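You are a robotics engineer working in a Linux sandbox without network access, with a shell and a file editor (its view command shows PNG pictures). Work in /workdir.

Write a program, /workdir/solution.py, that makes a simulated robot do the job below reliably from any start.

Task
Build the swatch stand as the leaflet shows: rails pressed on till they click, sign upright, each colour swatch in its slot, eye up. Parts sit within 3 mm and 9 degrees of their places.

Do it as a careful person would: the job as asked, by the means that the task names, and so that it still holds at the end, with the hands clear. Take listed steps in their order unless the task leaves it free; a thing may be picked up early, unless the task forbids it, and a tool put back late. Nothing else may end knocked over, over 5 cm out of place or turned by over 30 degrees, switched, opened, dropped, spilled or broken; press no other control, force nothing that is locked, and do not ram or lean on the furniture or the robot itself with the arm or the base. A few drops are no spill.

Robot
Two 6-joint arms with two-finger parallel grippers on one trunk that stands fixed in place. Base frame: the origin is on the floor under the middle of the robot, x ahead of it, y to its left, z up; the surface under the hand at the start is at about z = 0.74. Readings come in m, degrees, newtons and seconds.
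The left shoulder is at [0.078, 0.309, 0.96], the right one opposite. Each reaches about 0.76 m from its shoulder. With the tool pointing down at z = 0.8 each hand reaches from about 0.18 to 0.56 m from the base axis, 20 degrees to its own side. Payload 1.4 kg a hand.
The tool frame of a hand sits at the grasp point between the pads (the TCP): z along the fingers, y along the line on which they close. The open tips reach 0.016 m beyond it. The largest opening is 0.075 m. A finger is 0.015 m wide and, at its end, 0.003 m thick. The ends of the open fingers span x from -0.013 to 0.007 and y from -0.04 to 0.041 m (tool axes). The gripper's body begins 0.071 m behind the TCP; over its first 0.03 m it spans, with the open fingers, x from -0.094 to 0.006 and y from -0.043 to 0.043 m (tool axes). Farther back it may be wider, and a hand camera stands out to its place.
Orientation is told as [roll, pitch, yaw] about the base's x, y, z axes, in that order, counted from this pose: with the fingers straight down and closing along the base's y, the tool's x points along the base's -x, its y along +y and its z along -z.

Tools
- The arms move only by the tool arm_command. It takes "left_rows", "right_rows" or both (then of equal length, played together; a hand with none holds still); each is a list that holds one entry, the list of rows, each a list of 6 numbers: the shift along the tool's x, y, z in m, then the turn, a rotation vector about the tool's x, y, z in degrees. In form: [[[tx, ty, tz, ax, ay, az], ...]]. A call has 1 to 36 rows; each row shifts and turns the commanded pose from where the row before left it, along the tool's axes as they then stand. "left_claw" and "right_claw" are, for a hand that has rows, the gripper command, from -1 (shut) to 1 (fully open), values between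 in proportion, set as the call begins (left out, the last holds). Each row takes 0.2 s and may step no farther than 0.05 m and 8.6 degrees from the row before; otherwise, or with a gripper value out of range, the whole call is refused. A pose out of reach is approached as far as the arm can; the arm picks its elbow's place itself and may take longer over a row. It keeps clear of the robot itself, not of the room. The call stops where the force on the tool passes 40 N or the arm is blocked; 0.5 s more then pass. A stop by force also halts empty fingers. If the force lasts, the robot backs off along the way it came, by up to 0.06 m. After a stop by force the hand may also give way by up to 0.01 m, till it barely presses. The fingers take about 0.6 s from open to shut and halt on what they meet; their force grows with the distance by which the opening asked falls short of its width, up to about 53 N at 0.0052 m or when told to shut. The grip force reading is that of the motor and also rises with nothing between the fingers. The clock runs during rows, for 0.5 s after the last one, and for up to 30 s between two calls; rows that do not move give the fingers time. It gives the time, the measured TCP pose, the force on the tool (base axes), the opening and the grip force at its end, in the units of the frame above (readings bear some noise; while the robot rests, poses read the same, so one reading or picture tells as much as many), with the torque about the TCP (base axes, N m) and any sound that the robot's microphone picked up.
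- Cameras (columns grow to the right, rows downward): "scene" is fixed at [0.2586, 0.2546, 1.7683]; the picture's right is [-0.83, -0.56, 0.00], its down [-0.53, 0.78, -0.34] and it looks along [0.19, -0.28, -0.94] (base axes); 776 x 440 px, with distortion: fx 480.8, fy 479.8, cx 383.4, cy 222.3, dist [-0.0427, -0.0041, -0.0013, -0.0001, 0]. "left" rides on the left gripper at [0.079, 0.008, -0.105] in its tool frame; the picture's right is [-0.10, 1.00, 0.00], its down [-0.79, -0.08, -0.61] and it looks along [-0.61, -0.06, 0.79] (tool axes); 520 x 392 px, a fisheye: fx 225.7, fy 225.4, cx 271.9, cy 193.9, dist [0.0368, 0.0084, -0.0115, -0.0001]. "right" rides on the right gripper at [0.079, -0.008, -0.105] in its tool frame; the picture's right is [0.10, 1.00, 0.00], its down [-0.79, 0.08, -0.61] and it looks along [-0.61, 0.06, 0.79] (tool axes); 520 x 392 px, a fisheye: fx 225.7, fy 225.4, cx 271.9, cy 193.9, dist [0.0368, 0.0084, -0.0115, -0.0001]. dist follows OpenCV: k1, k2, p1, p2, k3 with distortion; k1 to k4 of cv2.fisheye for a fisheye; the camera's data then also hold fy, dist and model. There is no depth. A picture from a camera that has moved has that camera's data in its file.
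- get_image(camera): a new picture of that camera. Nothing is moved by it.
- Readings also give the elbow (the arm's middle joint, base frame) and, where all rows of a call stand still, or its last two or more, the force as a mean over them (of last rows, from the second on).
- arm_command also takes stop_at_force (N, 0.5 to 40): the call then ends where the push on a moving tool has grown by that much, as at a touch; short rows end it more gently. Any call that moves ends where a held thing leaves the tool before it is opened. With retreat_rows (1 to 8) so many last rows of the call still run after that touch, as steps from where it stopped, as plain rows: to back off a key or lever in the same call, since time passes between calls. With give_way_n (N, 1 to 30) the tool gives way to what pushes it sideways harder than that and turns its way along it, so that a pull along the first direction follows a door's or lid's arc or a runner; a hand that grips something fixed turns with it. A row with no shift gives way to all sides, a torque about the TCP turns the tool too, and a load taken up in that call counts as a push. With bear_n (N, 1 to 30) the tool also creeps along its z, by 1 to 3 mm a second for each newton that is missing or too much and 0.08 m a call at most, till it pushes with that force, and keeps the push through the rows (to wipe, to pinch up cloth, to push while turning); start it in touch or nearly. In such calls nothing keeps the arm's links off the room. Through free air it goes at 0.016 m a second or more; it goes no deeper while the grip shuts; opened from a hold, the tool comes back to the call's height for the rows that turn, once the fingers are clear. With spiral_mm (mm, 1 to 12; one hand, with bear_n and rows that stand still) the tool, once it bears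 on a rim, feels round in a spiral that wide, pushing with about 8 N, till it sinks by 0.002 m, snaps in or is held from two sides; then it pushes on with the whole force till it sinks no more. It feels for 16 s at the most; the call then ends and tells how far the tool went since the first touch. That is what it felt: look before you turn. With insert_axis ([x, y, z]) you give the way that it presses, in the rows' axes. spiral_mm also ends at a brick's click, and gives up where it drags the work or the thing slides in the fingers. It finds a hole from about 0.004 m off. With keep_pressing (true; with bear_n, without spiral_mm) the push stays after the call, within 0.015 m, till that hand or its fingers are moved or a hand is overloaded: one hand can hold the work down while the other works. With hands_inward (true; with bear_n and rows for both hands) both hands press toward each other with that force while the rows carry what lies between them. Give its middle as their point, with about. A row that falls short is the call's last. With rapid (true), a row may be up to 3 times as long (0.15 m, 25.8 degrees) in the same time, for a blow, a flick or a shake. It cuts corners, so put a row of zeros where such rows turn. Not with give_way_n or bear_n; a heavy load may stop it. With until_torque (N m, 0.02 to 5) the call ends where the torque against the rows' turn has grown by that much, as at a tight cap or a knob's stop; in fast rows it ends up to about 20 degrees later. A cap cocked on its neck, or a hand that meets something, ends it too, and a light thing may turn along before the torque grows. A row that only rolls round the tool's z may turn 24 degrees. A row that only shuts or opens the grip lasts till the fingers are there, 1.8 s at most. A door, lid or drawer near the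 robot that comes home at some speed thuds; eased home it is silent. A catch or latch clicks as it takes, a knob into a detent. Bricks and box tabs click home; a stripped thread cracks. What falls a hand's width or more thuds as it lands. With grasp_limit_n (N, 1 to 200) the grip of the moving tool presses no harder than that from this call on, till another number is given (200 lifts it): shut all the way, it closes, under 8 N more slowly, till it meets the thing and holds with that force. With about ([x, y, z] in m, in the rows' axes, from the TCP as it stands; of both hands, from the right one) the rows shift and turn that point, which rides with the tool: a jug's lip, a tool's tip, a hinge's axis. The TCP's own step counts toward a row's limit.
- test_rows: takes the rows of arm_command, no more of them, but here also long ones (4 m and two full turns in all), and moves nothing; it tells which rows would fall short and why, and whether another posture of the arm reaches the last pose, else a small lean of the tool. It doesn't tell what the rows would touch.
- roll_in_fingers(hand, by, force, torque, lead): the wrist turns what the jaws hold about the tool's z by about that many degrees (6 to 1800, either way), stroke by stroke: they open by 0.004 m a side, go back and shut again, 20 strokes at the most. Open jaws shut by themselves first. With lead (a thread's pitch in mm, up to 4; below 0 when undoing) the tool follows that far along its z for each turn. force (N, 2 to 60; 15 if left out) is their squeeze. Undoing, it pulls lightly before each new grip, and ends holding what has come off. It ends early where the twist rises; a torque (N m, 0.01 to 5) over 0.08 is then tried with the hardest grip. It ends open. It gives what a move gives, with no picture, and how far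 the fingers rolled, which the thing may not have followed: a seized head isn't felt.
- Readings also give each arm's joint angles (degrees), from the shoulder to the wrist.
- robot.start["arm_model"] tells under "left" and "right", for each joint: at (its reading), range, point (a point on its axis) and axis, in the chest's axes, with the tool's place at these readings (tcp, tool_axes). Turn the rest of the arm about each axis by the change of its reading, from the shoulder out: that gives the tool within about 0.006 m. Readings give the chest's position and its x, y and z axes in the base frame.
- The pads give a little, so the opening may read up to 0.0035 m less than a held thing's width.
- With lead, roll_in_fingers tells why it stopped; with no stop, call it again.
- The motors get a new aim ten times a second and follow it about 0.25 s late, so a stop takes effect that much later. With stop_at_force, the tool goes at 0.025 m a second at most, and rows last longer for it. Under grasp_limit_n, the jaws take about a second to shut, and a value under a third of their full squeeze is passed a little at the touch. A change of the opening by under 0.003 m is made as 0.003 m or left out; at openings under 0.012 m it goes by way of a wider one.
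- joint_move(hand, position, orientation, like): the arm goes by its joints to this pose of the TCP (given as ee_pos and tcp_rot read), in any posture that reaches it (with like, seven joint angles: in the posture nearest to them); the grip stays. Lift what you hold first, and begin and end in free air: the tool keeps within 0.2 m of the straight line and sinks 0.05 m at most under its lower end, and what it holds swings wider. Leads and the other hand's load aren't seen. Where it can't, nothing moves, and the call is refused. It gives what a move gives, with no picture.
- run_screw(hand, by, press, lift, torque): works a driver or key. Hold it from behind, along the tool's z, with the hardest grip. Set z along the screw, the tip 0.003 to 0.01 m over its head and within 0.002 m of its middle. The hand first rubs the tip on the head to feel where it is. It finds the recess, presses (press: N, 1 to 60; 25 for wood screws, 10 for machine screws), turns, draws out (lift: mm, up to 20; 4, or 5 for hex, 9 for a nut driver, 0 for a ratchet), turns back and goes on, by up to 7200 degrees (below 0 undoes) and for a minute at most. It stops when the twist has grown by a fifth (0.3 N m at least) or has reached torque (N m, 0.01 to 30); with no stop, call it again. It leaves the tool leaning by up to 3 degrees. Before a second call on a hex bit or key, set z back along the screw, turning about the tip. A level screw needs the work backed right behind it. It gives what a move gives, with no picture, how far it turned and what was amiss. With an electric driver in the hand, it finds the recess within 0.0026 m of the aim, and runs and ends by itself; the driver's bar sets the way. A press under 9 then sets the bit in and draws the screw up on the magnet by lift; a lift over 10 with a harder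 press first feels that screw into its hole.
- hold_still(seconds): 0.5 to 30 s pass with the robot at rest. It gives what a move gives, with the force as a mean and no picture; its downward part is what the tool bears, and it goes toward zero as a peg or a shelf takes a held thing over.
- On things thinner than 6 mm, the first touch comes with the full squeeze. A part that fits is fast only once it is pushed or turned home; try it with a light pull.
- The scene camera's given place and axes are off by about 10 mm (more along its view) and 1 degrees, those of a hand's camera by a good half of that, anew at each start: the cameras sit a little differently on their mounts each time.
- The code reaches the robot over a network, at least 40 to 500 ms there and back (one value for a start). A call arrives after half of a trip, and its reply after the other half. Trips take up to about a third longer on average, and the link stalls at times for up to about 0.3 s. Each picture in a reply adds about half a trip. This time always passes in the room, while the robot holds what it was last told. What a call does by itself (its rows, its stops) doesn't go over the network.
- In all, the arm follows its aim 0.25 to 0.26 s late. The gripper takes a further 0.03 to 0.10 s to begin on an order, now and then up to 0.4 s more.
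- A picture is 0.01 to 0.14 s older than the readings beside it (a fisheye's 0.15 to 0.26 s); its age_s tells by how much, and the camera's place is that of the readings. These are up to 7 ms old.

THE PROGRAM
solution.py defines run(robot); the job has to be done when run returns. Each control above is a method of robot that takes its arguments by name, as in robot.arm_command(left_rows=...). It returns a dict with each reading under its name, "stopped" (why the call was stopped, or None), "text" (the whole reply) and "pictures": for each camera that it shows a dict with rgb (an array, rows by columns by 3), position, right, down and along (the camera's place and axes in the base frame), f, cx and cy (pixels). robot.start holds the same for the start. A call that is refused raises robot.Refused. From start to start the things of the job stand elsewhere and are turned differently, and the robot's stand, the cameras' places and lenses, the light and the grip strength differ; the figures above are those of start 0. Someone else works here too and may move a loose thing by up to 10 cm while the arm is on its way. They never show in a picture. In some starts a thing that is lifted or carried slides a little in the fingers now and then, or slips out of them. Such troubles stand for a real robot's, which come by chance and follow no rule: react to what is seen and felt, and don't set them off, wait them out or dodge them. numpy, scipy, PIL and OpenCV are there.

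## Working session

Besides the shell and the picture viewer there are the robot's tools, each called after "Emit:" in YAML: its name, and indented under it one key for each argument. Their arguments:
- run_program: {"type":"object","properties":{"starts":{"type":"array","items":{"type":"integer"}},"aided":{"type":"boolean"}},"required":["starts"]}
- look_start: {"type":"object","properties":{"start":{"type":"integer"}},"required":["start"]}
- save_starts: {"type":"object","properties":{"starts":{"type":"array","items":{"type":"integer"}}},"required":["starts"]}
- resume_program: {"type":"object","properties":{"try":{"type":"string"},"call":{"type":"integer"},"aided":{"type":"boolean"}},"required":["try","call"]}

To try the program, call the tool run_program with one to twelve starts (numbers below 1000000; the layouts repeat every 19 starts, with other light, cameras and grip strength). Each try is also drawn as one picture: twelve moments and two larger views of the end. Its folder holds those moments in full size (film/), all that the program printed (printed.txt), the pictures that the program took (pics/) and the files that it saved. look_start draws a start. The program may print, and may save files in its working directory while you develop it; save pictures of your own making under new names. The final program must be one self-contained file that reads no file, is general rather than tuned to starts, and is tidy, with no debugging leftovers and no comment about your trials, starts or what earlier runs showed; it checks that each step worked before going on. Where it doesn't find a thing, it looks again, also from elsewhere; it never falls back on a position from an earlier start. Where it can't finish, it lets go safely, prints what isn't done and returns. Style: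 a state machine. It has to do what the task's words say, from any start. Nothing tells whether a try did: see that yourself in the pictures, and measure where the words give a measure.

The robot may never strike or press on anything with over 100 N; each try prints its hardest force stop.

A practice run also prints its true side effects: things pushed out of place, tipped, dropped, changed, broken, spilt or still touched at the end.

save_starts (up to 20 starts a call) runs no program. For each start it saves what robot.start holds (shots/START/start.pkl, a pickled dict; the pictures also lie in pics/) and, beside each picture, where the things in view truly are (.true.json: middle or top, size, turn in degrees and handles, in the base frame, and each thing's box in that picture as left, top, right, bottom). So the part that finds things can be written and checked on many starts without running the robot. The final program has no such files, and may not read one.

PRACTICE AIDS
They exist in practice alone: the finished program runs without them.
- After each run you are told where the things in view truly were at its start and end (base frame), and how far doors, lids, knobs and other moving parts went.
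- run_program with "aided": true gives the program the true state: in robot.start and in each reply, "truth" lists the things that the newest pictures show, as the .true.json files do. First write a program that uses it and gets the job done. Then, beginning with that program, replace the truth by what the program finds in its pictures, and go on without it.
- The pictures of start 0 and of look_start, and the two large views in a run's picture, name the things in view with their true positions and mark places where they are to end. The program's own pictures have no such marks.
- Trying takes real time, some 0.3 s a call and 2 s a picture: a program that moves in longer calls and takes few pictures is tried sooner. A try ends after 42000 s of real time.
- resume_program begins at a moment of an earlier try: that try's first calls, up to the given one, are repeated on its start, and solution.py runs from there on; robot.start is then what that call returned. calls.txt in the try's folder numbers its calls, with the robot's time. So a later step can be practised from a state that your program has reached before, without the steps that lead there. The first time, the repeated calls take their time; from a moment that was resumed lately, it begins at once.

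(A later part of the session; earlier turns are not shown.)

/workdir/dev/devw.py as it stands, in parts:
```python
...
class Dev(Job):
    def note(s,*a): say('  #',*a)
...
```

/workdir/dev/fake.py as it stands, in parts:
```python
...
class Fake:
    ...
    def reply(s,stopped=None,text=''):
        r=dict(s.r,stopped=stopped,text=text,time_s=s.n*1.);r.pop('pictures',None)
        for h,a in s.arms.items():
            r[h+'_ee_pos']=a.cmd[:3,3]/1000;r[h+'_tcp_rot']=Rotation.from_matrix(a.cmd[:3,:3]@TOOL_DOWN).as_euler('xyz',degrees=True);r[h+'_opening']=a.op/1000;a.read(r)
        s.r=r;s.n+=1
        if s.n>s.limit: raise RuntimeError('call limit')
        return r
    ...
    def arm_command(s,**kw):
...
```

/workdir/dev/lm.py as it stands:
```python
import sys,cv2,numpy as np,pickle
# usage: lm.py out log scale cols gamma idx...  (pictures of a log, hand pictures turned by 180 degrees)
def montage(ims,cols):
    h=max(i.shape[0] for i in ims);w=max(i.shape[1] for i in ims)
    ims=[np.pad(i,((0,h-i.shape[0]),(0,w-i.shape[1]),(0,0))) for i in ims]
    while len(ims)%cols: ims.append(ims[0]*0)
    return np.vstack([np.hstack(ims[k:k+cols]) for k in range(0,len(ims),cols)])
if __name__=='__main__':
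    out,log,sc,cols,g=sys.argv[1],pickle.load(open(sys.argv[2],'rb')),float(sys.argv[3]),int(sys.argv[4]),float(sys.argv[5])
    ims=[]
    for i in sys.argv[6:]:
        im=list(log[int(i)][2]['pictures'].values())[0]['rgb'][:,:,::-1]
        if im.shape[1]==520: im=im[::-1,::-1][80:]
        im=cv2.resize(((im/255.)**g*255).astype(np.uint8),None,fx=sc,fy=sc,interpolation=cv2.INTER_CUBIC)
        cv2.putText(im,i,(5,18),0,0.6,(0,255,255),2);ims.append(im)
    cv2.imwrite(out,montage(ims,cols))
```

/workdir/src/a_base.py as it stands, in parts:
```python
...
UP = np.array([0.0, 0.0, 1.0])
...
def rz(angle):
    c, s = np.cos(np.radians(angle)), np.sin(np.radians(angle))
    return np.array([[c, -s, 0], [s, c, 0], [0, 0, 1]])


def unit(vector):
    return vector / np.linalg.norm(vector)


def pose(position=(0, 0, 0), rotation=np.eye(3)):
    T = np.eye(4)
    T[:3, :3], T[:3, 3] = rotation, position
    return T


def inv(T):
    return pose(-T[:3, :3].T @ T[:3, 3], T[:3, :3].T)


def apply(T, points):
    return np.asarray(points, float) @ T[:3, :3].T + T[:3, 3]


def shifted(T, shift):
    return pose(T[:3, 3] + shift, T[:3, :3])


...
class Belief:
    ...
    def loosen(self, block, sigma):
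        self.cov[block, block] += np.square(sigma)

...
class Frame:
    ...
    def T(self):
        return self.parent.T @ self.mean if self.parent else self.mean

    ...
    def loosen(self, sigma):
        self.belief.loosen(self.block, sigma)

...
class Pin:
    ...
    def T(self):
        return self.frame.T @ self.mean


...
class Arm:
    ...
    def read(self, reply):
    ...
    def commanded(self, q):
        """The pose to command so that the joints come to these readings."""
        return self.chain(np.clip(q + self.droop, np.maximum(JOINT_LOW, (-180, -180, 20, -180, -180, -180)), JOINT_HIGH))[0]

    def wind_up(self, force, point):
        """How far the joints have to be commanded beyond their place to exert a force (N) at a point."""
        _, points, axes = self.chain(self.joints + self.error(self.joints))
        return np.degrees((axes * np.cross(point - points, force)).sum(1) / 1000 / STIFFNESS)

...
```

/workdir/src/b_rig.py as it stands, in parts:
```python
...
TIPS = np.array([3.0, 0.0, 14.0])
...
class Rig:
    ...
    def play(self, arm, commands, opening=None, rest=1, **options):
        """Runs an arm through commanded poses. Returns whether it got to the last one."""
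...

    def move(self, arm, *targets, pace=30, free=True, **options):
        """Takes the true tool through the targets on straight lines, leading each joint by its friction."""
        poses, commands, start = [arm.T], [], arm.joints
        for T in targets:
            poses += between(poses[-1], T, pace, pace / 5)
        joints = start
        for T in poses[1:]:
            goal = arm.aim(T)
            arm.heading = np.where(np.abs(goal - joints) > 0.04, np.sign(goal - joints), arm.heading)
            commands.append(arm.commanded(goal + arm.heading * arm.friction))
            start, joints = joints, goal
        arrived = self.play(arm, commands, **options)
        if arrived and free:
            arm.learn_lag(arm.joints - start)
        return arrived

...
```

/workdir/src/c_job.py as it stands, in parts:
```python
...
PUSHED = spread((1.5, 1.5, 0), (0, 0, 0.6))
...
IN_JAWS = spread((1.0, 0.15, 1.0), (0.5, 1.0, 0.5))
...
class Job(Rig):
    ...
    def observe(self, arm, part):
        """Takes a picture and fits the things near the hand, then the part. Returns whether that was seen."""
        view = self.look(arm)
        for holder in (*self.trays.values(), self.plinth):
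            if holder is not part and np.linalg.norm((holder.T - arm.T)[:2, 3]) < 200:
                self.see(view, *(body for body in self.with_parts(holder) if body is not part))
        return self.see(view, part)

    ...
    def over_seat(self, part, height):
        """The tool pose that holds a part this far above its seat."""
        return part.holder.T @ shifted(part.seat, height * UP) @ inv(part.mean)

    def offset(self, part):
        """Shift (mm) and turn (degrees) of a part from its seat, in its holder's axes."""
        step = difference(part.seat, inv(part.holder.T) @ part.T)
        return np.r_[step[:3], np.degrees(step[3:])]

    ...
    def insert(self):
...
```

```bash
cd /workdir/runs; tail -n 75 014_start4/say.txt | grep -v '^  File\|^    ' | cut -c1-200; echo; tail -n 38 014_start17/say.txt | grep -v '^  File\|^    '| cut -c1-200
```

```text
   121 r to [ 601.1 -269.8  764.5] err [-1.8  0.3 -0.2] [ 0.1 -0.1  0. ] F [-3. -1.  1.] op 42.1
   see 122 tray+ 0.88 OK 787 d [-0.2 -0.5 -0.3] [-0.1  0.  -0. ]
   see 122 middle rail 0.71 OK 75 d [ 0. -0.  0.] [-0. -0. -0.]
   123 r to [ 601.  -269.9  764.5] err [-0.6 -1.6 -2.7] [-0.2  0.3 -0.1] F [ 6.  1. -1.] op 42.1
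   124 r to [ 601.  -269.9  764.5] err [0.4 0.7 1. ] [-0.   0.2  0.1] F [-10.  -0.   2.] op 42.1
   125 r play  [ 601.2 -270.3  764.2] F [15.3, 0.0, 0.3] op 32.0  
   126 r to [ 601.2 -270.3  782.2] err [-3.3  0.9 -6.9] [0.1 0.7 0.1] F [ 2.  0. -5.] op 32.0
   127 r to [ 597.2 -270.5  829.2] err [-0.4  1.5 -1. ] [ 0.   0.1 -0.2] F [ 9.  0. -0.] op 32.0
   see 128 tray+ 0.88 OK 1039 d [0.4 0.2 0.8] [ 0.  -0.1 -0.1]
   see 128 middle rail 0.67 OK 95 d [ 0.1 -0.1  1.4] [ 0.3  0.2 -0.1]
== 128 hand_over t 261.0 cpu 27.1
   129 r to [477.    5.5 916.9] err [-0.3 -2.2 -5.8] [-1.  -0.2 -0.1] F [ 3.  1. -1.] op 31.6
   see 130 plinth+ 0.76 OK 314 d [-0.8  2.4  2.5] [0.6 0.2 0. ]
   see 130 middle rail 0.81 OK 96 d [ 0.6 -0.1  0.1] [-0.1 -0.2 -0.2]
   131 l to [410.4  66.7 958.2] err [-5.9 -0.7 -4. ] [ 0.1  1.1 -0.1] F [-6.  2.  0.] op 41.7
   see 132 plinth+ 0.92 OK 365 d [-0.9  0.6 -0.3] [ 0.1  0.1 -0.1]
   see 132 middle rail 0.77 OK 273 d [-0.4  0.8 -0.1] [-0.4 -0.2 -0.1]
   133 l to [410.2  34.8 926.9] err [-0.2 -0.  -0.1] [ 0.1  0.2 -0.1] F [-0.  0.  1.] op 41.7
   see 134 plinth+ 0.93 OK 336 d [-1.1  0.5  0. ] [-0.   0.1 -0.1]
   see 134 middle rail 0.75 OK 270 d [-0.3  0.3  0.2] [-0.3 -0.  -0. ]
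   135 l to [409.9  17.  910.1] err [-2.  -0.1 -0.4] [ 0.  -0.1  0. ] F [0. 1. 1.] op 41.7
   see 136 plinth+ 0.92 OK 406 d [-1.  -0.2  0. ] [-0.1  0.1 -0.1]
   see 136 middle rail 0.7 OK 253 d [-0.1  0.2  0.3] [-0.3 -0.  -0. ]
   137 l play  [408.8  17.  909. ] F [-0.8, 0.2, 2.0] op 21.5  
   138 r play  [475.9   5.3 912.4] F [1.4, 1.0, -0.3] op 55.8  
   139 r to [467.7 -57.6 976.3] err [0.3 1.3 4. ] [ 0.8  0.1 -0. ] F [-1.  0. -0.] op 55.8
   140 r to [ 330. -340.  930.] err [-2.9  0.8  0.3] [ 0.1 -0.2 -0.2] F [ 7. -2.  2.] op 55.8
   see 141 plinth+ 0.93 OK 417 d [1.3 0.9 0.1] [ 0.1 -0.2  0.1]
   see 141 middle rail 0.82 OK 207 d [0.6 0.4 0.4] [-0.2 -0.2  0. ]
== 141 carry t 285.4 cpu 27.97
   142 l to [356.8  66.  840.7] err [-0.6  0.2 -2.7] [0.1 0.5 0.1] F [-0.  1.  1.] op 21.5
   see 143 plinth+ 0.86 OK 779 d [-0.1 -0.7  0.1] [-0.1 -0.  -0. ]
   see 143 middle rail 0.82 OK 209 d [-0.  -0.   0.1] [-0.1  0.   0. ]
   144 l to [356.8  66.  800.6] err [-0.5 -0.7 -0.9] [-0.1  0.1 -0. ] F [1. 0. 1.] op 21.5
   see 145 plinth+ 0.77 OK 830 d [ 0.9 -0.6 -0.1] [-0.1 -0.1 -0.1]
   see 145 middle rail 0.82 OK 209 d [-0. -0.  0.] [-0.  0. -0.]
== 145 insert t 291.6 cpu 28.32
   146 l to [356.9  66.  788.6] err [ 0.3  1.2 -0.8] [-0.   0.2  0. ] F [ 3. -3.  1.] op 21.5
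   see 147 plinth+ 0.74 OK 848 d [1.7 1.3 0.4] [ 0.1 -0.2  0.2]
   see 147 middle rail 0.81 OK 209 d [-0. -0.  0.] [-0.  0. -0.]
  # off [ 1.4  0.1 10.8  0.2 -0.4 -0.2]
   148 l to [357.2  66.  788.6] err [ 1.3 -1.9  2.2] [ 0.1 -0.3  0.2] F [-0.  1. -0.] op 21.5
   see 149 plinth+ 0.76 OK 801 d [-1.  -1.4 -0. ] [-0.2  0.1 -0.2]
   see 149 middle rail 0.8 OK 209 d [-0. -0.  0.] [-0.  0. -0.]
  # off [-2.3  0.6 14.3 -0.3  0.5  0.3]
   150 l to [357.1  66.  788.6] err [ 0.2 -0.1 -0.5] [ 0.  -0.3  0.1] F [-1.  1.  0.] op 21.5
   see 151 plinth+ 0.75 OK 839 d [ 0.5  0.5 -0.1] [ 0.1 -0.1  0.1]
   see 151 middle rail 0.8 OK 209 d [-0. -0.  0.] [-0.  0. -0.]
  # off [ 0.2  0.5 11.6  0.   0.2 -0.1]
   152 l to [357.1  66.  774.5] err [ 0.7 -0.5 11.8] [-0.3 -0.1 -0.2] F [-2.  2.  9.] op 21.5
  # in [-0.7  0.7  9.8  0.3  0.1 -0.2]
   153 l to [357.1  66.  777.5] err [ 2.8 -2.1  9.2] [-0.6 -0.5 -0.6] F [-2.  1.  5.] op 21.5
  # wiggled [-3.   2.6 10.3  0.6  0.5 -0.6]
   154 l to [357.1  66.  777.5] err [ 5.8 -4.5  9.1] [-0.7 -1.  -0.2] F [ 0. -1.  4.] op 21.5
  # wiggled [-6.1  5.  10.3  0.7  1.  -0.2]
   155 l to [357.1  66.  777.5] err [ 7.9 -5.1  9.5] [-1.3 -1.6 -0.2] F [ 3. -3.  0.] op 21.5
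  # wiggled [-8.5  5.9 10.9  1.3  1.5 -0.2]
Traceback (most recent call last):
b_rig.Trouble: the middle rail does not go in

left off [ 0.3  0.3  0.2  0.5  0.1 -1. ] sag [ 0.   0.2 -0.8  0.4  1.4 -0.1] fr [0.1 0.3 0.2 0.3 0.3 0.1] mount [  83.1    6.6 -107.7]
right off [ 0.4 -0.  -0.3 -0.1 -1.2  0.2] sag [0.  0.3 1.4 3.4 1.5 0.1] fr [0.1 0.3 0.1 0.2 0.3 0.2] mount [  82.1  -10.2 -108.2]
end 155 t 312.5 cpu 28.89 plinth [369.   52.3 739.9] -178.7

== 136 press t 211.9 cpu 29.21
   137 l play  [370.1 -34.4 775.8] F [6.8, -5.9, -1.3] op 21.5  ['heard: snap']
== 137 release t 215.3 cpu 29.22
   138 l to [370.9 -33.3 773.4] err [-0.1 -0.3  2.3] [ 0.1  0.4 -0.1] F [-3.  4. -0.] op 21.5
   139 l play  [375.2 -38.3 779.8] F [2.3, -3.0, -0.2] op 35.5  
   140 l to [375.2 -38.3 824.8] err [ 4.8 -4.   6.4] [-0.8 -0.8  0. ] F [ 2. -3. -2.] op 35.5
== 140 check t 218.6 cpu 29.24
   141 l to [357.9 -18.8 884.6] err [-1.5 -0.  -0.1] [0.1 0.1 0.1] F [ 2. -2.  0.] op 35.5
   see 142 plinth+ 0.89 OK 771 d [ 1.3 -1.5  1.2] [-0.3 -0.1  0.2]
   see 142 high rail 0.78 OK 372 d [-0.  -0.4  0.6] [-0.1 -0.1  0. ]
  # left True [0.  0.4 0.5 0.1 0.  0. ]
== 142 pick t 221.9 cpu 29.46
  # grasp white swatch 0.72 right 20 [  0.  14. 180.  20.   0.   8.]
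   143 l to [330. 340. 930.] err [ 0.4 -0.3 -1. ] [-0.1 -0.3 -0.4] F [ 2. -0.  0.] op 35.5
   144 r to [ 493.8 -304.6  854.3] err [ 0.2  0.4 -1.5] [-0.1 -0.   0.3] F [ 6. -2. -1.] op 20.3
   see 145 tray+ 0.8 OK 854 d [-0.4 -0.9  0.3] [-0.1  0.   0.2]
   see 145 white swatch 0.36 FAIL 40 d [0. 0. 0.] [0. 0. 0.]
Traceback (most recent call last):
b_rig.Trouble: the white swatch is not where it was

left off [ 0.6  1.4 -1.6  2.6  0.  -0.9] sag [ 0.   0.1  0.7  5.9 -0.5 -0.5] fr [0.1 0.3 0.4 0.4 0.1 0.2] mount [  81.4    7.3 -110.1]
right off [ 0.3 -0.4  0.2 -0.2 -0.8 -2.4] sag [0.  0.9 1.1 6.4 1.4 0.3] fr [0.2 0.4 0.2 0.3 0.3 0.2] mount [ 69.7  -0.5 -95.8]
end 145 t 231.0 cpu 29.77 plinth [370.6   1.1 740.5] -176.69
```

```bash
cd /workdir; grep -n 'high rail' runs/014_start0/say.txt | tail -n 14 | cut -c1-150; python3 dev/pv.py 014_start0 2 2 112 114 116 124
```

```text
40:   hunt 24 high rail 0.41 [ 541.8 -327.6  754.8] -94.58 up [ 1.  -0.1  0. ]
41:   hunt 24 high rail 0.41 [ 589.6 -329.6  754.9] -94.37 up [-1.   0.1  0. ]
165:  # grasp high rail 7.08 left 46 [  0.   22.  180.   20.   -9.    8.7]
169:   see 101 high rail 0.75 OK 322 d [-0.9  0.4 -0.8] [ 0.1  0.1 -0.1]
172:   see 103 high rail 0.1 FAIL 325 d [0. 0. 0.] [0. 0. 0.]
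176:   see 106 high rail 0.6 OK 288 d [ 0.2  0.6 -0.3] [-0.1  0.   0.2]
183:   see 112 high rail 0.48 OK 191 d [0.  1.2 0.1] [ 0.4 -0.1  0.2]
187:   see 114 high rail 0.42 OK 195 d [-0.1  0.   0. ] [-0.1  0.   0. ]
190:   see 116 high rail 0.45 OK 195 d [ 0.  -0.  -0.1] [-0.  0.  0.]
194:   see 118 high rail 0.33 FAIL 195 d [0. 0. 0.] [0. 0. 0.]
198:   see 120 high rail 0.32 FAIL 195 d [0. 0. 0.] [0. 0. 0.]
202:   see 122 high rail 0.32 FAIL 195 d [0. 0. 0.] [0. 0. 0.]
206:   see 124 high rail 0.32 FAIL 195 d [0. 0. 0.] [0. 0. 0.]
229:b_rig.Trouble: the high rail does not go in
```

View /workdir/v/a.png

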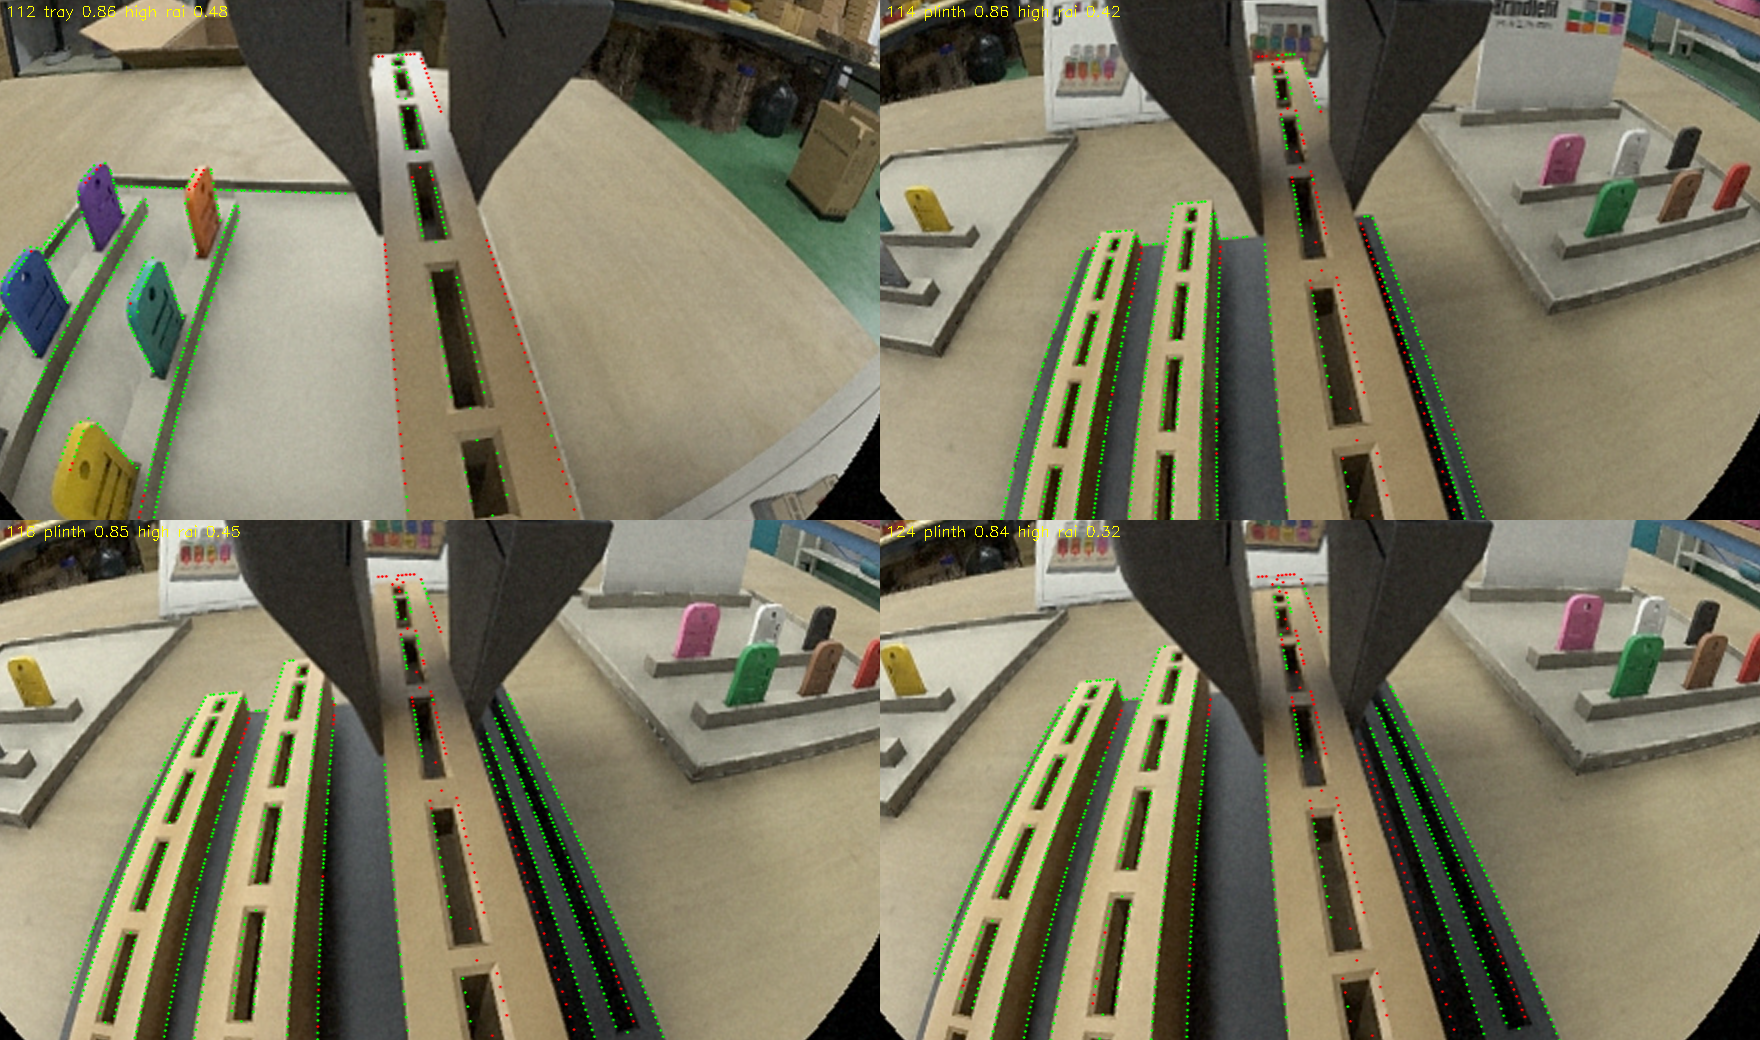

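```bash
cd /workdir; head -c 900 shots/3/pics/000_scene.true.json; echo; python3 dev/pv.py 014_start3 2 2 106 116 014_start4 151 014_start17 145
```

```text
{"time_s": 0.0, "things": [{"name": "swatch stand plinth", "centre": [0.523, 0.069, 0.753], "size": [0.21, 0.184, 0.027], "yaw": 37.0, "tilt": 0, "foot_top_z": [0.74, 0.767], "box": [355, 149, 438, 224]}, {"name": "colour swatch", "centre": [0.435, -0.325, 0.769], "size": [0.03, 0.004, 0.05], "yaw": -90.0, "tilt": 0, "foot_top_z": [0.744, 0.794], "box": [473, 302, 481, 307]}, {"name": "colour swatch", "centre": [0.495, 0.425, 0.769], "size": [0.03, 0.004, 0.05], "yaw": -90.0, "tilt": 0, "foot_top_z": [0.744, 0.794], "box": [312, 102, 320, 117]}, {"name": "colour swatch", "centre": [0.495, 0.285, 0.769], "size": [0.03, 0.004, 0.05], "yaw": -90.0, "tilt": 0, "foot_top_z": [0.744, 0.794], "box": [339, 130, 347, 144]}, {"name": "colour swatch", "centre": [0.495, -0.185, 0.769], "size": [0.03, 0.004, 0.05], "yaw": -90.0, "tilt": 0, "foot_top_z": [0.744, 0.794], "box": [450, 244, 462, 260]}, {
```

View /workdir/v/a.png

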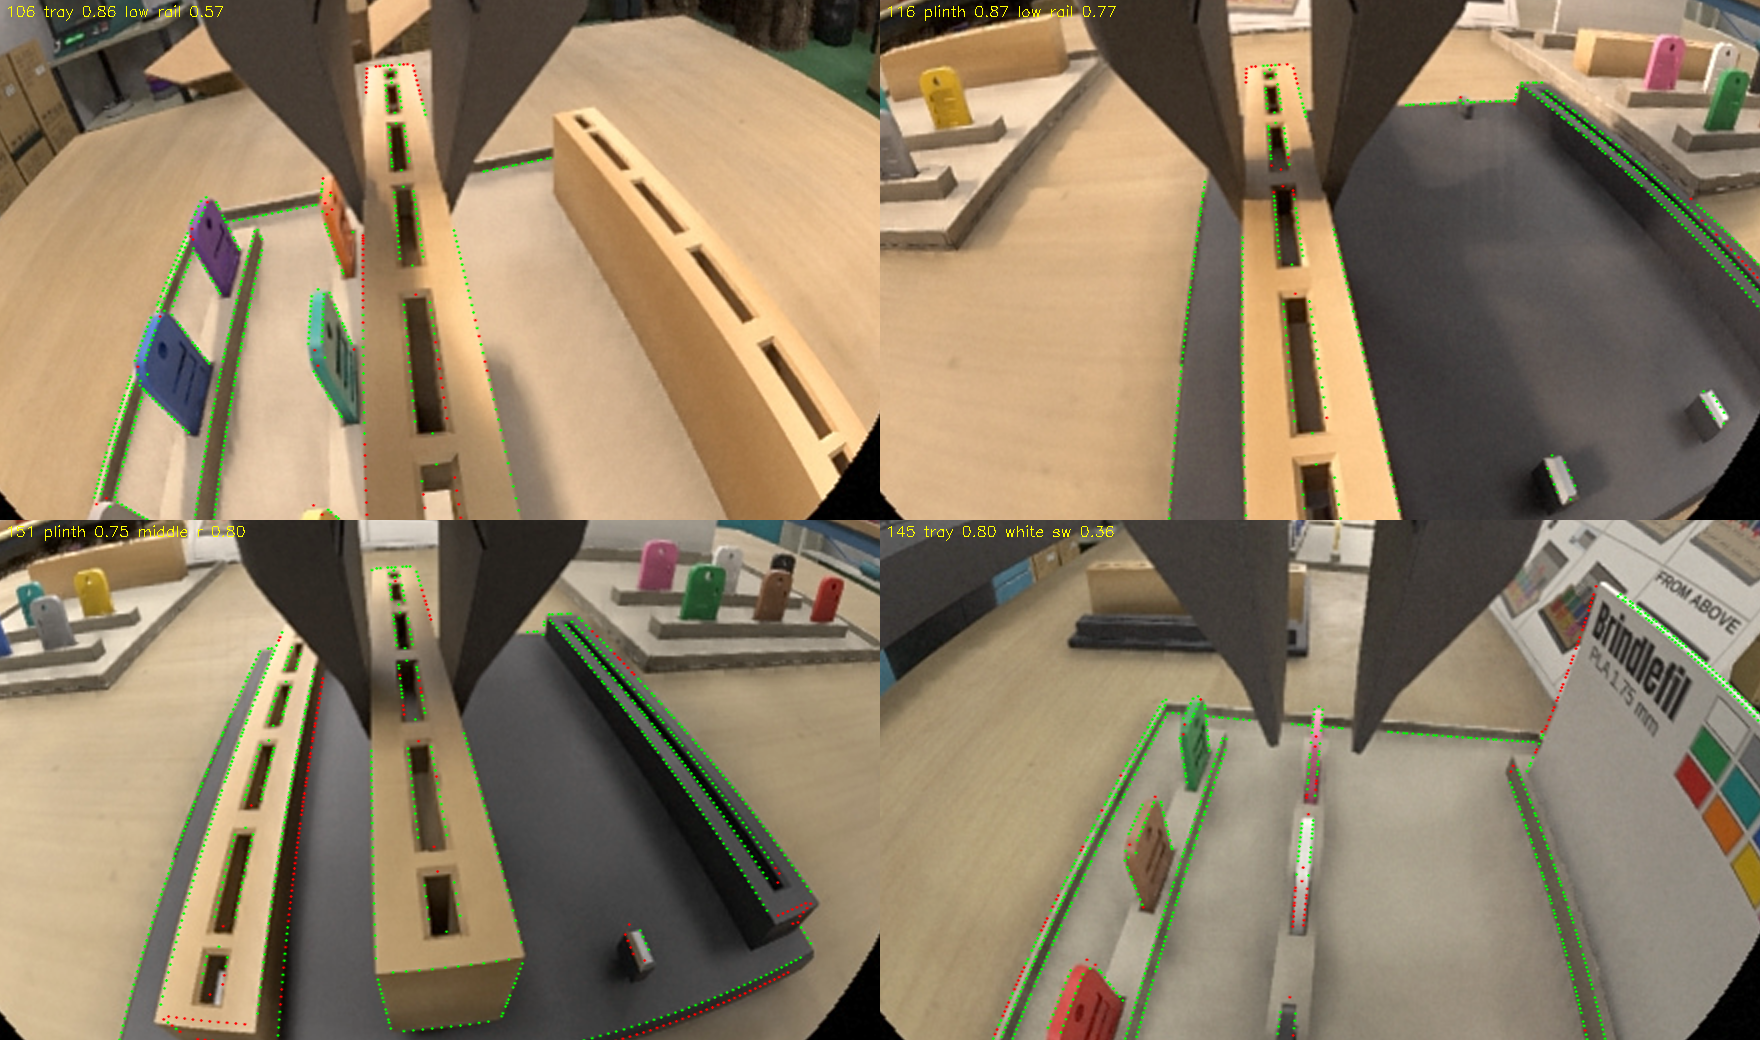

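```bash
cd /workdir; python3 - <<'E'
import re
s=open('src/b_rig.py').read()
s=s.replace('''    def move(self, arm, *targets, pace=30, free=True, **options):
        """Takes the true tool through the targets on straight lines, leading each joint by its friction."""
        poses, commands, start = [arm.T], [], arm.joints
''','''    def move(self, arm, *targets, pace=30, free=True, load=0, **options):
        """Takes the true tool through the targets on straight lines, leading each joint by its friction
        and bearing down with a load (N)."""
        poses, commands, start = [arm.T], [], arm.joints
        bearing = arm.wind_up(-load * UP, apply(arm.T, TIPS))
''')
s=s.replace("commands.append(arm.commanded(goal + arm.heading * arm.friction))","commands.append(arm.commanded(goal + arm.heading * arm.friction + bearing))")
s=s.replace("if arrived and free:","if arrived and free and not load:")
open('src/b_rig.py','w').write(s)
E
cat > solution.py <<'E'
import sys;sys.path.insert(0,'/workdir/dev')
from devw import *
import devw
class X(Dev):
    def hover(s,dx,dy,dyaw):
        arm,part=s.arm,s.arm.held
        s.move(arm,s.over_seat(part,part.depth+10))
        at=lambda h: part.holder.T@pose((dx,dy,h))@part.seat@pose(rotation=rz(dyaw))@inv(part.mean)
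        s.plinth.loosen(PUSHED);part.loosen(IN_JAWS*.5);s.observe(arm,part)
        for _ in range(3):
            s.move(arm,at(part.depth+4))
            if np.all(np.abs(s.offset(part)[:2]-(dx,dy))<.5): break
        s.observe(arm,part)
        o=s.offset(part)
        s.move(arm,at(4),pace=3,free=False)
        s.note('TRY',dx,dy,dyaw,'hover',o,'down',s.offset(part))
        return at
    def exp(s):
        arm,part=s.arm,s.arm.held
        for dx,dy,dyaw in [(0,0,0),(1.5,0,0),(-1.5,0,0),(0,1.2,0),(0,-1.2,0),(2.5,2,0),(-2.5,-2,0),(2.5,-2,.4),(-2.5,2,-.4),(0,0,1),(0,3,0),(3.5,0,0)]:
            at=s.hover(dx,dy,dyaw)
            if s.offset(part)[2]>6.5:
                h=s.offset(part)[2]
                for r in(2,3.5,5):
                    s.move(arm,*[shifted(at(h),rz(a)[:,1]*r) for a in range(0,361,30)],at(h),load=5)
                    s.note('  WIG',r,s.offset(part))
                    if s.offset(part)[2]<6.5: break
def run(robot): devw.run(robot,X,'exp')
E
echo 014_start3/ck_0110_insert.pk > dev/resume.txt
```

```text
(no output)
```

Emit:
resume_program:
  try: "014_start3"
  call: 110

```text
start 3: the program ran to its end; ended at 402 s after 97 calls; force stops 0; side effects: sw low is still touched; picture: runs/015_start3/film.png
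truly, at the start (base frame, m): swatch stand plinth middle [0.523, 0.069, 0.753], turned 37.0 degrees; colour swatch middle [0.435, -0.325, 0.769], turned -90.0 degrees; colour swatch middle [0.495, 0.425, 0.769], turned -90.0 degrees; colour swatch middle [0.495, 0.285, 0.769], turned -90.0 degrees; colour swatch middle [0.495, -0.185, 0.769], turned -90.0 degrees; colour swatch middle [0.435, -0.185, 0.769], turned -90.0 degrees; colour swatch middle [0.495, 0.355, 0.769], turned -90.0 degrees; colour swatch middle [0.435, 0.355, 0.769], turned -90.0 degrees; colour swatch middle [0.435, 0.425, 0.769], turned -90.0 degrees; colour swatch middle [0.495, -0.255, 0.769], turned -90.0 degrees; colour swatch middle [0.435, 0.285, 0.769], turned -90.0 degrees; colour swatch middle [0.435, -0.255, 0.769], turned -90.0 degrees; colour swatch middle [0.495, -0.325, 0.769], turned -90.0 degrees; header sign middle [0.62, -0.255, 0.808], turned -90.0 degrees; low rail middle [0.513, 0.376, 0.752], turned 90.0 degrees; middle rail middle [0.555, -0.255, 0.76], turned -90.0 degrees
truly, at the end (base frame, m): swatch stand plinth middle [0.374, 0.018, 0.753], turned -177.0 degrees; colour swatch middle [0.435, -0.325, 0.769], turned -90.0 degrees; colour swatch middle [0.495, 0.425, 0.769], turned -90.0 degrees; colour swatch middle [0.495, 0.285, 0.769], turned -90.0 degrees; colour swatch middle [0.495, -0.185, 0.769], turned -90.0 degrees; colour swatch middle [0.435, -0.185, 0.769], turned -90.0 degrees; colour swatch middle [0.495, 0.355, 0.769], turned -90.0 degrees; colour swatch middle [0.435, 0.355, 0.769], turned -90.0 degrees; colour swatch middle [0.435, 0.425, 0.769], turned -90.0 degrees; colour swatch middle [0.495, -0.255, 0.769], turned -90.0 degrees; colour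 swatch middle [0.435, 0.285, 0.769], turned -90.0 degrees; colour swatch middle [0.435, -0.255, 0.769], turned -90.0 degrees; colour swatch middle [0.495, -0.325, 0.769], turned -90.0 degrees; header sign middle [0.62, -0.255, 0.808], turned -90.0 degrees; low rail middle [0.369, 0.079, 0.77], turned 3.0 degrees; middle rail middle [0.555, -0.255, 0.76], turned -90.0 degrees
```

```bash
cd /workdir; grep 'TRY\|WIG\|Trouble\|Error' runs/015_start3/say.txt | cut -c1-170
```

```text
  # TRY 0 0 0 hover [-0.7 -1.  12.6 -0.1  0.   0.1] down [-1.1 -0.3 10.6  0.1  0.2  0.2]
  #   WIG 2 [ 2.8 -0.4  3.7 -0.3 -0.5  0. ]
  # TRY 1.5 0 0 hover [ 1.1 -0.7 13.4  0.   0.1  0. ] down [0.7 0.1 3.5 0.1 0.  0. ]
  # TRY -1.5 0 0 hover [-2.1 -0.2 13.   0.2  0.1  0.2] down [-2.2  0.5  9.9  0.3  0.2  0.1]
  #   WIG 2 [-0.4  0.1  9.8 -0.3 -0.1 -0.1]
  #   WIG 3.5 [ 1.  -0.5  8.7 -0.3 -0.1  0.3]
  #   WIG 5 [ 2.4  0.1  3.8 -0.3 -0.9 -0. ]
  # TRY 0 1.2 0 hover [ 0.4  1.6 13.7  0.3 -0.  -0.1] down [ 0.8  0.2  4.5 -0.1  0.1 -0.2]
  # TRY 0 -1.2 0 hover [-0.  -1.4 12.9 -0.   0.2 -0.2] down [-0.6 -1.2 10.3 -0.1 -0.1 -0.3]
  #   WIG 2 [ 2.  -0.4  6.5 -0.2 -0.8  0.1]
  #   WIG 3.5 [ 2.4  0.   3.2 -0.  -1.  -0. ]
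  # TRY 2.5 2 0 hover [ 2.5  2.7 13.7  0.2 -0.1  0.1] down [ 3.8  1.8 10.6  0.1 -0.1  0.1]
  #   WIG 2 [ 4.3  1.  10.  -0.1 -0.5 -0.1]
  #   WIG 3.5 [ 3.7  0.6 10.4  0.  -0.3 -0.3]
  #   WIG 5 [ 4.   0.5 10.2  0.  -0.4 -0.1]
  # TRY -2.5 -2 0 hover [-3.1 -1.5 12.3  0.1  0.   0. ] down [-2.2 -2.2 10.  -0.1 -0.2 -0. ]
  #   WIG 2 [-1.4 -0.8  9.9  0.2 -0.3 -0.5]
  #   WIG 3.5 [-2.1 -1.   9.9  0.3 -0.1 -0.2]
  #   WIG 5 [-2.1 -2.1  9.6  0.4 -0.2 -0.3]
  # TRY 2.5 -2 0.4 hover [ 3.6 -1.3 12.2  0.2 -0.   0.3] down [ 3.7 -0.9 10.4  0.  -0.   0.3]
  #   WIG 2 [ 4.2 -0.9 10.1 -0.3 -0.4  0.3]
  #   WIG 3.5 [ 4.4 -1.4 10.  -0.2 -0.5  0.2]
  #   WIG 5 [ 3.3 -0.2  5.   0.1 -0.2  0.2]
  # TRY -2.5 2 -0.4 hover [-3.1  2.5 13.5  0.1 -0.  -0.6] down [-3.   2.5 10.5  0.2 -0.  -0.1]
  #   WIG 2 [ 1.8  0.8  5.6  0.  -0.9 -0.1]
  # TRY 0 0 1 hover [ 0.5  0.7 13.2  0.3 -0.1  0.9] down [ 0.6  0.7 10.5  0.3  0.1  0.9]
  #   WIG 2 [ 1.9  1.4  9.5  0.2 -0.5  0.8]
  #   WIG 3.5 [ 1.8  1.4  8.7  0.1 -0.7  0.6]
  #   WIG 5 [ 2.1  0.4  5.4 -0.  -0.5  0.4]
  # TRY 0 3 0 hover [-1.1  2.5 13.1  0.2  0.1  0.1] down [ 0.9  2.9  9.7  0.  -0.1 -0. ]
  #   WIG 2 [ 3.3  1.7  5.3 -0.1 -0.7  0.1]
  # TRY 3.5 0 0 hover [ 3.9 -0.6 15.2  0.1 -0.   0. ] down [ 4.3 -1.  10.4  0.1 -0.   0. ]
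  #   WIG 2 [ 4.9  0.5 10.1 -0.  -0.2  0.1]
  #   WIG 3.5 [ 4.7  1.2 10.1  0.4 -0.1 -0. ]
  #   WIG 5 [ 4.2  2.2  9.9  0.7 -0.  -0.1]
```

```bash
cd /workdir; python3 - <<'E'
s=open('solution.py').read()
a=s.index("                h=s.offset(part)[2]")
s=s[:a]+'''                s.move(arm,at(s.offset(part)[2]+.5),free=False)
                t=s.reply['time_s']
                s.reply=s.robot.arm_command(**{arm.name+'_rows':[[STILL]*2]},bear_n=8,spiral_mm=5,insert_axis=[float(v) for v in -arm.reading[2,:3]])
                for a in s.arms:a.read(s.reply)
                arm.command=arm.reading
                s.note('  SPI',s.offset(part),s.reply['time_s']-t,s.reply['stopped'],[l for l in s.reply['text'].split('\\n') if l.strip() and not l.startswith(('time_s','left_','right_','chest'))])
                s.play(arm,[]);s.note('  SPI after',s.offset(part),s.reply['left_force'])
def run(robot): devw.run(robot,X,'exp')
'''
open('solution.py','w').write(s)
E
```

```text
(no output)
```

Emit:
resume_program:
  try: "014_start3"
  call: 110

```text
start 3: the program ran to its end; ended at 367 s after 87 calls; force stops 0; side effects: sw low is still touched; picture: runs/016_start3/film.png
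truly, at the start (base frame, m): swatch stand plinth middle [0.523, 0.069, 0.753], turned 37.0 degrees; colour swatch middle [0.435, -0.325, 0.769], turned -90.0 degrees; colour swatch middle [0.495, 0.425, 0.769], turned -90.0 degrees; colour swatch middle [0.495, 0.285, 0.769], turned -90.0 degrees; colour swatch middle [0.495, -0.185, 0.769], turned -90.0 degrees; colour swatch middle [0.435, -0.185, 0.769], turned -90.0 degrees; colour swatch middle [0.495, 0.355, 0.769], turned -90.0 degrees; colour swatch middle [0.435, 0.355, 0.769], turned -90.0 degrees; colour swatch middle [0.435, 0.425, 0.769], turned -90.0 degrees; colour swatch middle [0.495, -0.255, 0.769], turned -90.0 degrees; colour swatch middle [0.435, 0.285, 0.769], turned -90.0 degrees; colour swatch middle [0.435, -0.255, 0.769], turned -90.0 degrees; colour swatch middle [0.495, -0.325, 0.769], turned -90.0 degrees; header sign middle [0.62, -0.255, 0.808], turned -90.0 degrees; low rail middle [0.513, 0.376, 0.752], turned 90.0 degrees; middle rail middle [0.555, -0.255, 0.76], turned -90.0 degrees
truly, at the end (base frame, m): swatch stand plinth middle [0.374, -0.016, 0.754], turned -179.0 degrees; colour swatch middle [0.435, -0.325, 0.769], turned -90.0 degrees; colour swatch middle [0.495, 0.425, 0.769], turned -90.0 degrees; colour swatch middle [0.495, 0.285, 0.769], turned -90.0 degrees; colour swatch middle [0.495, -0.185, 0.769], turned -90.0 degrees; colour swatch middle [0.435, -0.185, 0.769], turned -90.0 degrees; colour swatch middle [0.495, 0.355, 0.769], turned -90.0 degrees; colour swatch middle [0.435, 0.355, 0.769], turned -90.0 degrees; colour swatch middle [0.435, 0.425, 0.769], turned -90.0 degrees; colour swatch middle [0.495, -0.255, 0.769], turned -90.0 degrees; colour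 swatch middle [0.435, 0.285, 0.769], turned -90.0 degrees; colour swatch middle [0.435, -0.255, 0.769], turned -90.0 degrees; colour swatch middle [0.495, -0.325, 0.769], turned -90.0 degrees; header sign middle [0.62, -0.255, 0.808], turned -90.0 degrees; low rail middle [0.372, 0.046, 0.761], turned 1.0 degrees; middle rail middle [0.555, -0.255, 0.76], turned -90.0 degrees
```

```bash
cd /workdir; grep 'TRY\|SPI\|Trouble\|Error' runs/016_start3/say.txt | cut -c1-330
```

```text
  # TRY 0 0 0 hover [-0.6 -1.4 12.1 -0.1 -0.1  0.2] down [ 0.7  0.2  6.5 -0.3 -0.2 -0.1]
  #   SPI [ 0.7  0.2  2.7  0.1 -0.3 -0.2] 3.4 stopped in row 2 (left hand): it sank and bears again, or is held from two sides; the commanded pose is now the measured one ["left joints allow a turn about the tool's z of: [160.0, -80.0]", 'the left tool went since the first touch: [-0.0002, 0.0003, -0.0009]', 'heard: snap', 'stop
  #   SPI after [ 0.7  0.2  2.5  0.1 -0.3 -0.2] [0.6, 0.1, 0.2]
  # TRY 1.5 0 0 hover [ 4.9 -6.2 10.4 -1.6 -0.8 -0.9] down [ 3.6 -0.5  3.8 -0.1 -0.6 -0.3]
  # TRY -1.5 0 0 hover [-1.2  0.4 13.7  0.1 -0.1 -0. ] down [-0.8  0.7  4.1  0.1 -0.2 -0.1]
  # TRY 0 1.2 0 hover [ 0.3  1.5 12.   0.3 -0.2 -0.2] down [ 0.6  1.7  4.8  0.1 -0.1 -0.1]
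  # TRY 0 -1.2 0 hover [  1.  -11.2  12.3  -0.7  -0.1  -0.2] down [ 0.9  0.3  3.9  0.4 -0.3  0.2]
  # TRY 2.5 2 0 hover [ 1.3 -7.4 11.2 -0.9  0.   0.1] down [ 1.9  4.1  5.1  0.3 -0.1 -0.1]
  # TRY -2.5 -2 0 hover [-1.6 -8.6 11.5 -0.6 -0.   0. ] down [-3.5 -0.2  4.8  0.8 -0.2 -0. ]
  # TRY 2.5 -2 0.4 hover [ 1.4 -8.  11.7 -0.6 -0.   0.1] down [ 3.1  1.5  5.   0.6 -0.1  0.4]
  # TRY -2.5 2 -0.4 hover [ 0.6 -6.4 11.7 -0.7 -0.3 -0.4] down [-3.1  3.8  5.7  0.4 -0.1 -0.4]
  # TRY 0 0 1 hover [ 1.8 -4.6 11.2 -0.7  0.1  0.6] down [ 0.   1.2  4.2  0.4 -0.3  1.1]
  # TRY 0 3 0 hover [ 1.1 -3.9 11.2 -0.6 -0.1  0. ] down [0.4 7.1 6.6 0.5 0.1 0.2]
  #   SPI [-3.   7.4  0.5  3.8  4.6 -0.4] 18.6 None ["left joints allow a turn about the tool's z of: [170.0, -70.0]", 'the left tool went since the first touch: [0.0, 0.0001, -0.0012]']
  #   SPI after [-3.   7.4  0.4  3.8  4.5 -0.4] [-1.5, -2.8, 7.2]
  # TRY 3.5 0 0 hover [-0.3  1.5 12.7  0.7  0.6  0.5] down [0.6 2.1 7.3 0.9 0.7 0.4]
  #   SPI [ 0.1 -2.  -1.   2.8 -0.5 -2.3] 18.3 None ["left joints allow a turn about the tool's z of: [160.0, -80.0]", 'the left tool went since the first touch: [-0.0011, 0.0015, -0.003]']
  #   SPI after [ 0.1 -2.1 -1.   2.8 -0.6 -2.2] [-7.1, -1.2, 6.9]
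```

```bash
cd /workdir; python3 - <<'E'
s=open('solution.py').read()
a=s.index("                s.move(arm,at(s.offset(part)[2]+.5),free=False)")
s=s[:a]+'''                lead=2.;log=[];h=s.offset(part)[2]
                for k,spot in enumerate([(0,0),(0,2.5),(0,-2.5),(2,-2.5),(2,2.5),(-2,2.5),(-2,-2.5),(-4,-2.5),(-4,2.5),(4,2.5),(4,-2.5)]):
                    here=s.offset(part);spot=np.add(spot,(dx,dy));way=unit(spot-here[:2])
                    goal=spot+lead*way-(dx,dy)
                    s.move(arm,shifted(at(min(h,here[2])),part.holder.T[:3,:2]@goal),load=4,pace=1.5)
                    o=s.offset(part);lead=np.clip(lead+.5*(spot-o[:2])@way,0,6)
                    log.append(f'{spot}>{o[:3]} {lead:.1f}')
                    if o[2]<6.5: break
                s.note('  ZIG',k,' '.join(log))
def run(robot): devw.run(robot,X,'exp')
'''
open('solution.py','w').write(s)
E
```

```text
(no output)
```

Emit:
resume_program:
  try: "014_start3"
  call: 110

```text
start 3: the program ran to its end; ended at 420 s after 131 calls; force stops 0; side effects: sw low is still touched; picture: runs/017_start3/film.png
truly, at the start (base frame, m): swatch stand plinth middle [0.523, 0.069, 0.753], turned 37.0 degrees; colour swatch middle [0.435, -0.325, 0.769], turned -90.0 degrees; colour swatch middle [0.495, 0.425, 0.769], turned -90.0 degrees; colour swatch middle [0.495, 0.285, 0.769], turned -90.0 degrees; colour swatch middle [0.495, -0.185, 0.769], turned -90.0 degrees; colour swatch middle [0.435, -0.185, 0.769], turned -90.0 degrees; colour swatch middle [0.495, 0.355, 0.769], turned -90.0 degrees; colour swatch middle [0.435, 0.355, 0.769], turned -90.0 degrees; colour swatch middle [0.435, 0.425, 0.769], turned -90.0 degrees; colour swatch middle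 [0.495, -0.255, 0.769], turned -90.0 degrees; colour swatch middle [0.435, 0.285, 0.769], turned -90.0 degrees; colour swatch middle [0.435, -0.255, 0.769], turned -90.0 degrees; colour swatch middle [0.495, -0.325, 0.769], turned -90.0 degrees; header sign middle [0.62, -0.255, 0.808], turned -90.0 degrees; low rail middle [0.513, 0.376, 0.752], turned 90.0 degrees; middle rail middle [0.555, -0.255, 0.76], turned -90.0 degrees
truly, at the end (base frame, m): swatch stand plinth middle [0.375, 0.019, 0.753], turned -178.0 degrees; colour swatch middle [0.435, -0.325, 0.769], turned -90.0 degrees; colour swatch middle [0.495, 0.425, 0.769], turned -90.0 degrees; colour swatch middle [0.495, 0.285, 0.769], turned -90.0 degrees; colour swatch middle [0.495, -0.185, 0.769], turned -90.0 degrees; colour swatch middle [0.435, -0.185, 0.769], turned -90.0 degrees; colour swatch middle [0.495, 0.355, 0.769], turned -90.0 degrees; colour swatch middle [0.435, 0.355, 0.769], turned -90.0 degrees; colour swatch middle [0.435, 0.425, 0.769], turned -90.0 degrees; colour swatch middle [0.495, -0.255, 0.769], turned -90.0 degrees; colour swatch middle [0.435, 0.285, 0.769], turned -90.0 degrees; colour swatch middle [0.435, -0.255, 0.769], turned -90.0 degrees; colour swatch middle [0.495, -0.325, 0.769], turned -90.0 degrees; header sign middle [0.62, -0.255, 0.808], turned -90.0 degrees; low rail middle [0.372, 0.081, 0.766], turned 2.0 degrees; middle rail middle [0.555, -0.255, 0.76], turned -90.0 degrees
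```

```bash
cd /workdir; grep 'TRY\|ZIG\|Trouble\|Error\|snap' runs/017_start3/say.txt | tr -s ' ' | cut -c1-430
```

```text
 # TRY 0 0 0 hover [-1.3 0.5 12.3 0.2 -0.1 0.4] down [-1.4 1.7 11. 0.2 0.2 -0.1]
 # ZIG 1 [0 0]>[ 1.9 -0.5 9. ] 1.2 [0. 2.5]>[2.1 0.4 4.2] 2.7
 # TRY 1.5 0 0 hover [ 0.7 -0.9 12.4 -0.1 0.2 0.3] down [ 1.8 -0. 5.2 0.3 -0.1 -0.1]
 # TRY -1.5 0 0 hover [-2.8 0.2 15.3 0.4 0.5 0. ] down [-2.8 1.1 10.5 0.3 0.1 -0.2]
 # ZIG 4 [-1.5 0. ]>[-1.2 1.1 10.8] 2.3 [-1.5 2.5]>[-1.5 2.4 10.5] 2.3 [-1.5 -2.5]>[-2.3 -0.1 10.6] 3.5 [ 0.5 -2.5]>[2.6 0.8 9.3] 3.8 [0.5 2.5]>[2.2 1.2 4.2] 4.8
 # TRY 0 1.2 0 hover [ 0.6 -0.6 11.4 -0.3 -0.1 0.1] down [ 1.2 0.8 4.3 -0.2 -0.2 -0.1]
 # TRY 0 -1.2 0 hover [ 0.2 -1.9 12.7 0.1 -0. -0. ] down [ 0.1 -1.5 10.3 0.1 -0.1 0.2]
 # ZIG 10 [ 0. -1.2]>[ 0.5 -0.1 10.5] 1.6 [0. 1.3]>[-0.3 1.5 10.3] 1.4 [ 0. -3.7]>[ 0.2 -3. 10.7] 1.8 [ 2. -3.7]>[ 3.4 -2.6 10.8] 1.3 [2. 1.3]>[ 1.9 -0.7 10.6] 2.3 [-2. 1.3]>[-2.9 0.6 10.2] 2.0 [-2. -3.7]>[-2. -1.5 10.5] 3.1 [-4. -3.7]>[-4.7 -4.1 10.2] 2.7 [-4. 1.3]>[-2. 1. 10.5] 2.8 [4. 1.3]>[3.2 2.4 8.8] 3.2 [ 4. -3.7]>[ 1.9 -0.3 4.9] 5.0
 # TRY 2.5 2 0 hover [ 2.6 1.3 13.4 0. -0. -0. ] down [ 2.1 2.2 10.5 0.1 0.1 -0.1]
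 # ZIG 1 [2.5 2. ]>[ 3.1 1.6 10. ] 1.7 [2.5 4.5]>[3. 1. 5.4] 3.4
 # TRY -2.5 -2 0 hover [-2.8 -2.2 12.5 0.1 -0.3 0.1] down [-2.2 -1.4 10.5 0. -0.2 -0.1]
 # ZIG 10 [-2.5 -2. ]>[-2.5 -3.3 10.7] 1.4 [-2.5 0.5]>[-1.4 -1. 10.5] 2.1 [-2.5 -4.5]>[-2.7 -2.9 10.5] 2.9 [-0.5 -4.5]>[ 1.9 -4.9 10.8] 1.8 [-0.5 0.5]>[ 0.7 -2.3 10.3] 3.3 [-4.5 0.5]>[-3.4 -1.5 10.2] 4.3 [-4.5 -4.5]>[-4.2 -4.6 10.3] 4.3 [-6.5 -4.5]>[-7.3 -4.6 10.1] 3.9 [-6.5 0.5]>[-4.7 0.1 10.3] 4.0 [1.5 0.5]>[2. 1. 9.6] 3.7 [ 1.5 -4.5]>[ 0.6 -1.3 9.2] 5.3
 # TRY 2.5 -2 0.4 hover [ 3.2 -0.9 13.4 0.3 -0.2 0.1] down [ 3.7 -0.9 10.5 0.2 0.1 0.1]
 # ZIG 6 [ 2.5 -2. ]>[ 3. -2.8 10.4] 1.9 [2.5 0.5]>[ 3.9 -0.1 10.4] 2.3 [ 2.5 -4.5]>[ 3. -3.3 10.7] 2.9 [ 4.5 -4.5]>[ 7.1 -3.9 10.9] 2.1 [4.5 0.5]>[ 5.8 -1.2 10.5] 3.2 [0.5 0.5]>[ 1.5 -0.5 9.4] 3.8 [ 0.5 -4.5]>[ 1.6 -2. 5.5] 5.2
 # TRY -2.5 2 -0.4 hover [-2.5 2.4 12.9 0. -0.1 -0.4] down [-1.6 1.9 10.4 0.1 0. -0.7]
 # ZIG 4 [-2.5 2. ]>[-1.6 0.8 10.2] 2.5 [-2.5 4.5]>[-1.4 3.5 10. ] 3.2 [-2.5 -0.5]>[-2.4 -0. 10.3] 3.4 [-0.5 -0.5]>[2.1 0.3 8.3] 2.2 [-0.5 4.5]>[1.9 1.1 5.4] 4.3
 # TRY 0 0 1 hover [-0.4 -0. 13.2 0.1 -0. 1. ] down [ 0.3 -0.3 9.6 0.1 -0. 0.8]
 # ZIG 8 [0 0]>[ 0.8 -0.2 9.5] 2.3 [0. 2.5]>[1.3 1. 9.8] 3.2 [ 0. -2.5]>[ 0.4 -1.5 9.4] 3.7 [ 2. -2.5]>[ 2.4 -0.7 8.1] 4.0 [2. 2.5]>[2.3 0.5 7.6] 5.0 [-2. 2.5]>[ 0.6 -1. 7.4] 6.0 [-2. -2.5]>[ 0.3 -2.1 7.3] 6.0 [-4. -2.5]>[ 0.3 -2.2 7.1] 6.0 [-4. 2.5]>[ 1.1 -0.6 6.3] 6.0
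 # TRY 0 3 0 hover [ 1. 2.3 13.1 0. -0.2 -0.2] down [ 1.4 0.7 4.5 -0.3 -0.3 -0.2]
 # TRY 3.5 0 0 hover [ 2.5 -1.1 12.9 0. 0.2 0.2] down [1.9 0.6 4.2 0.2 0.2 0.1]
```

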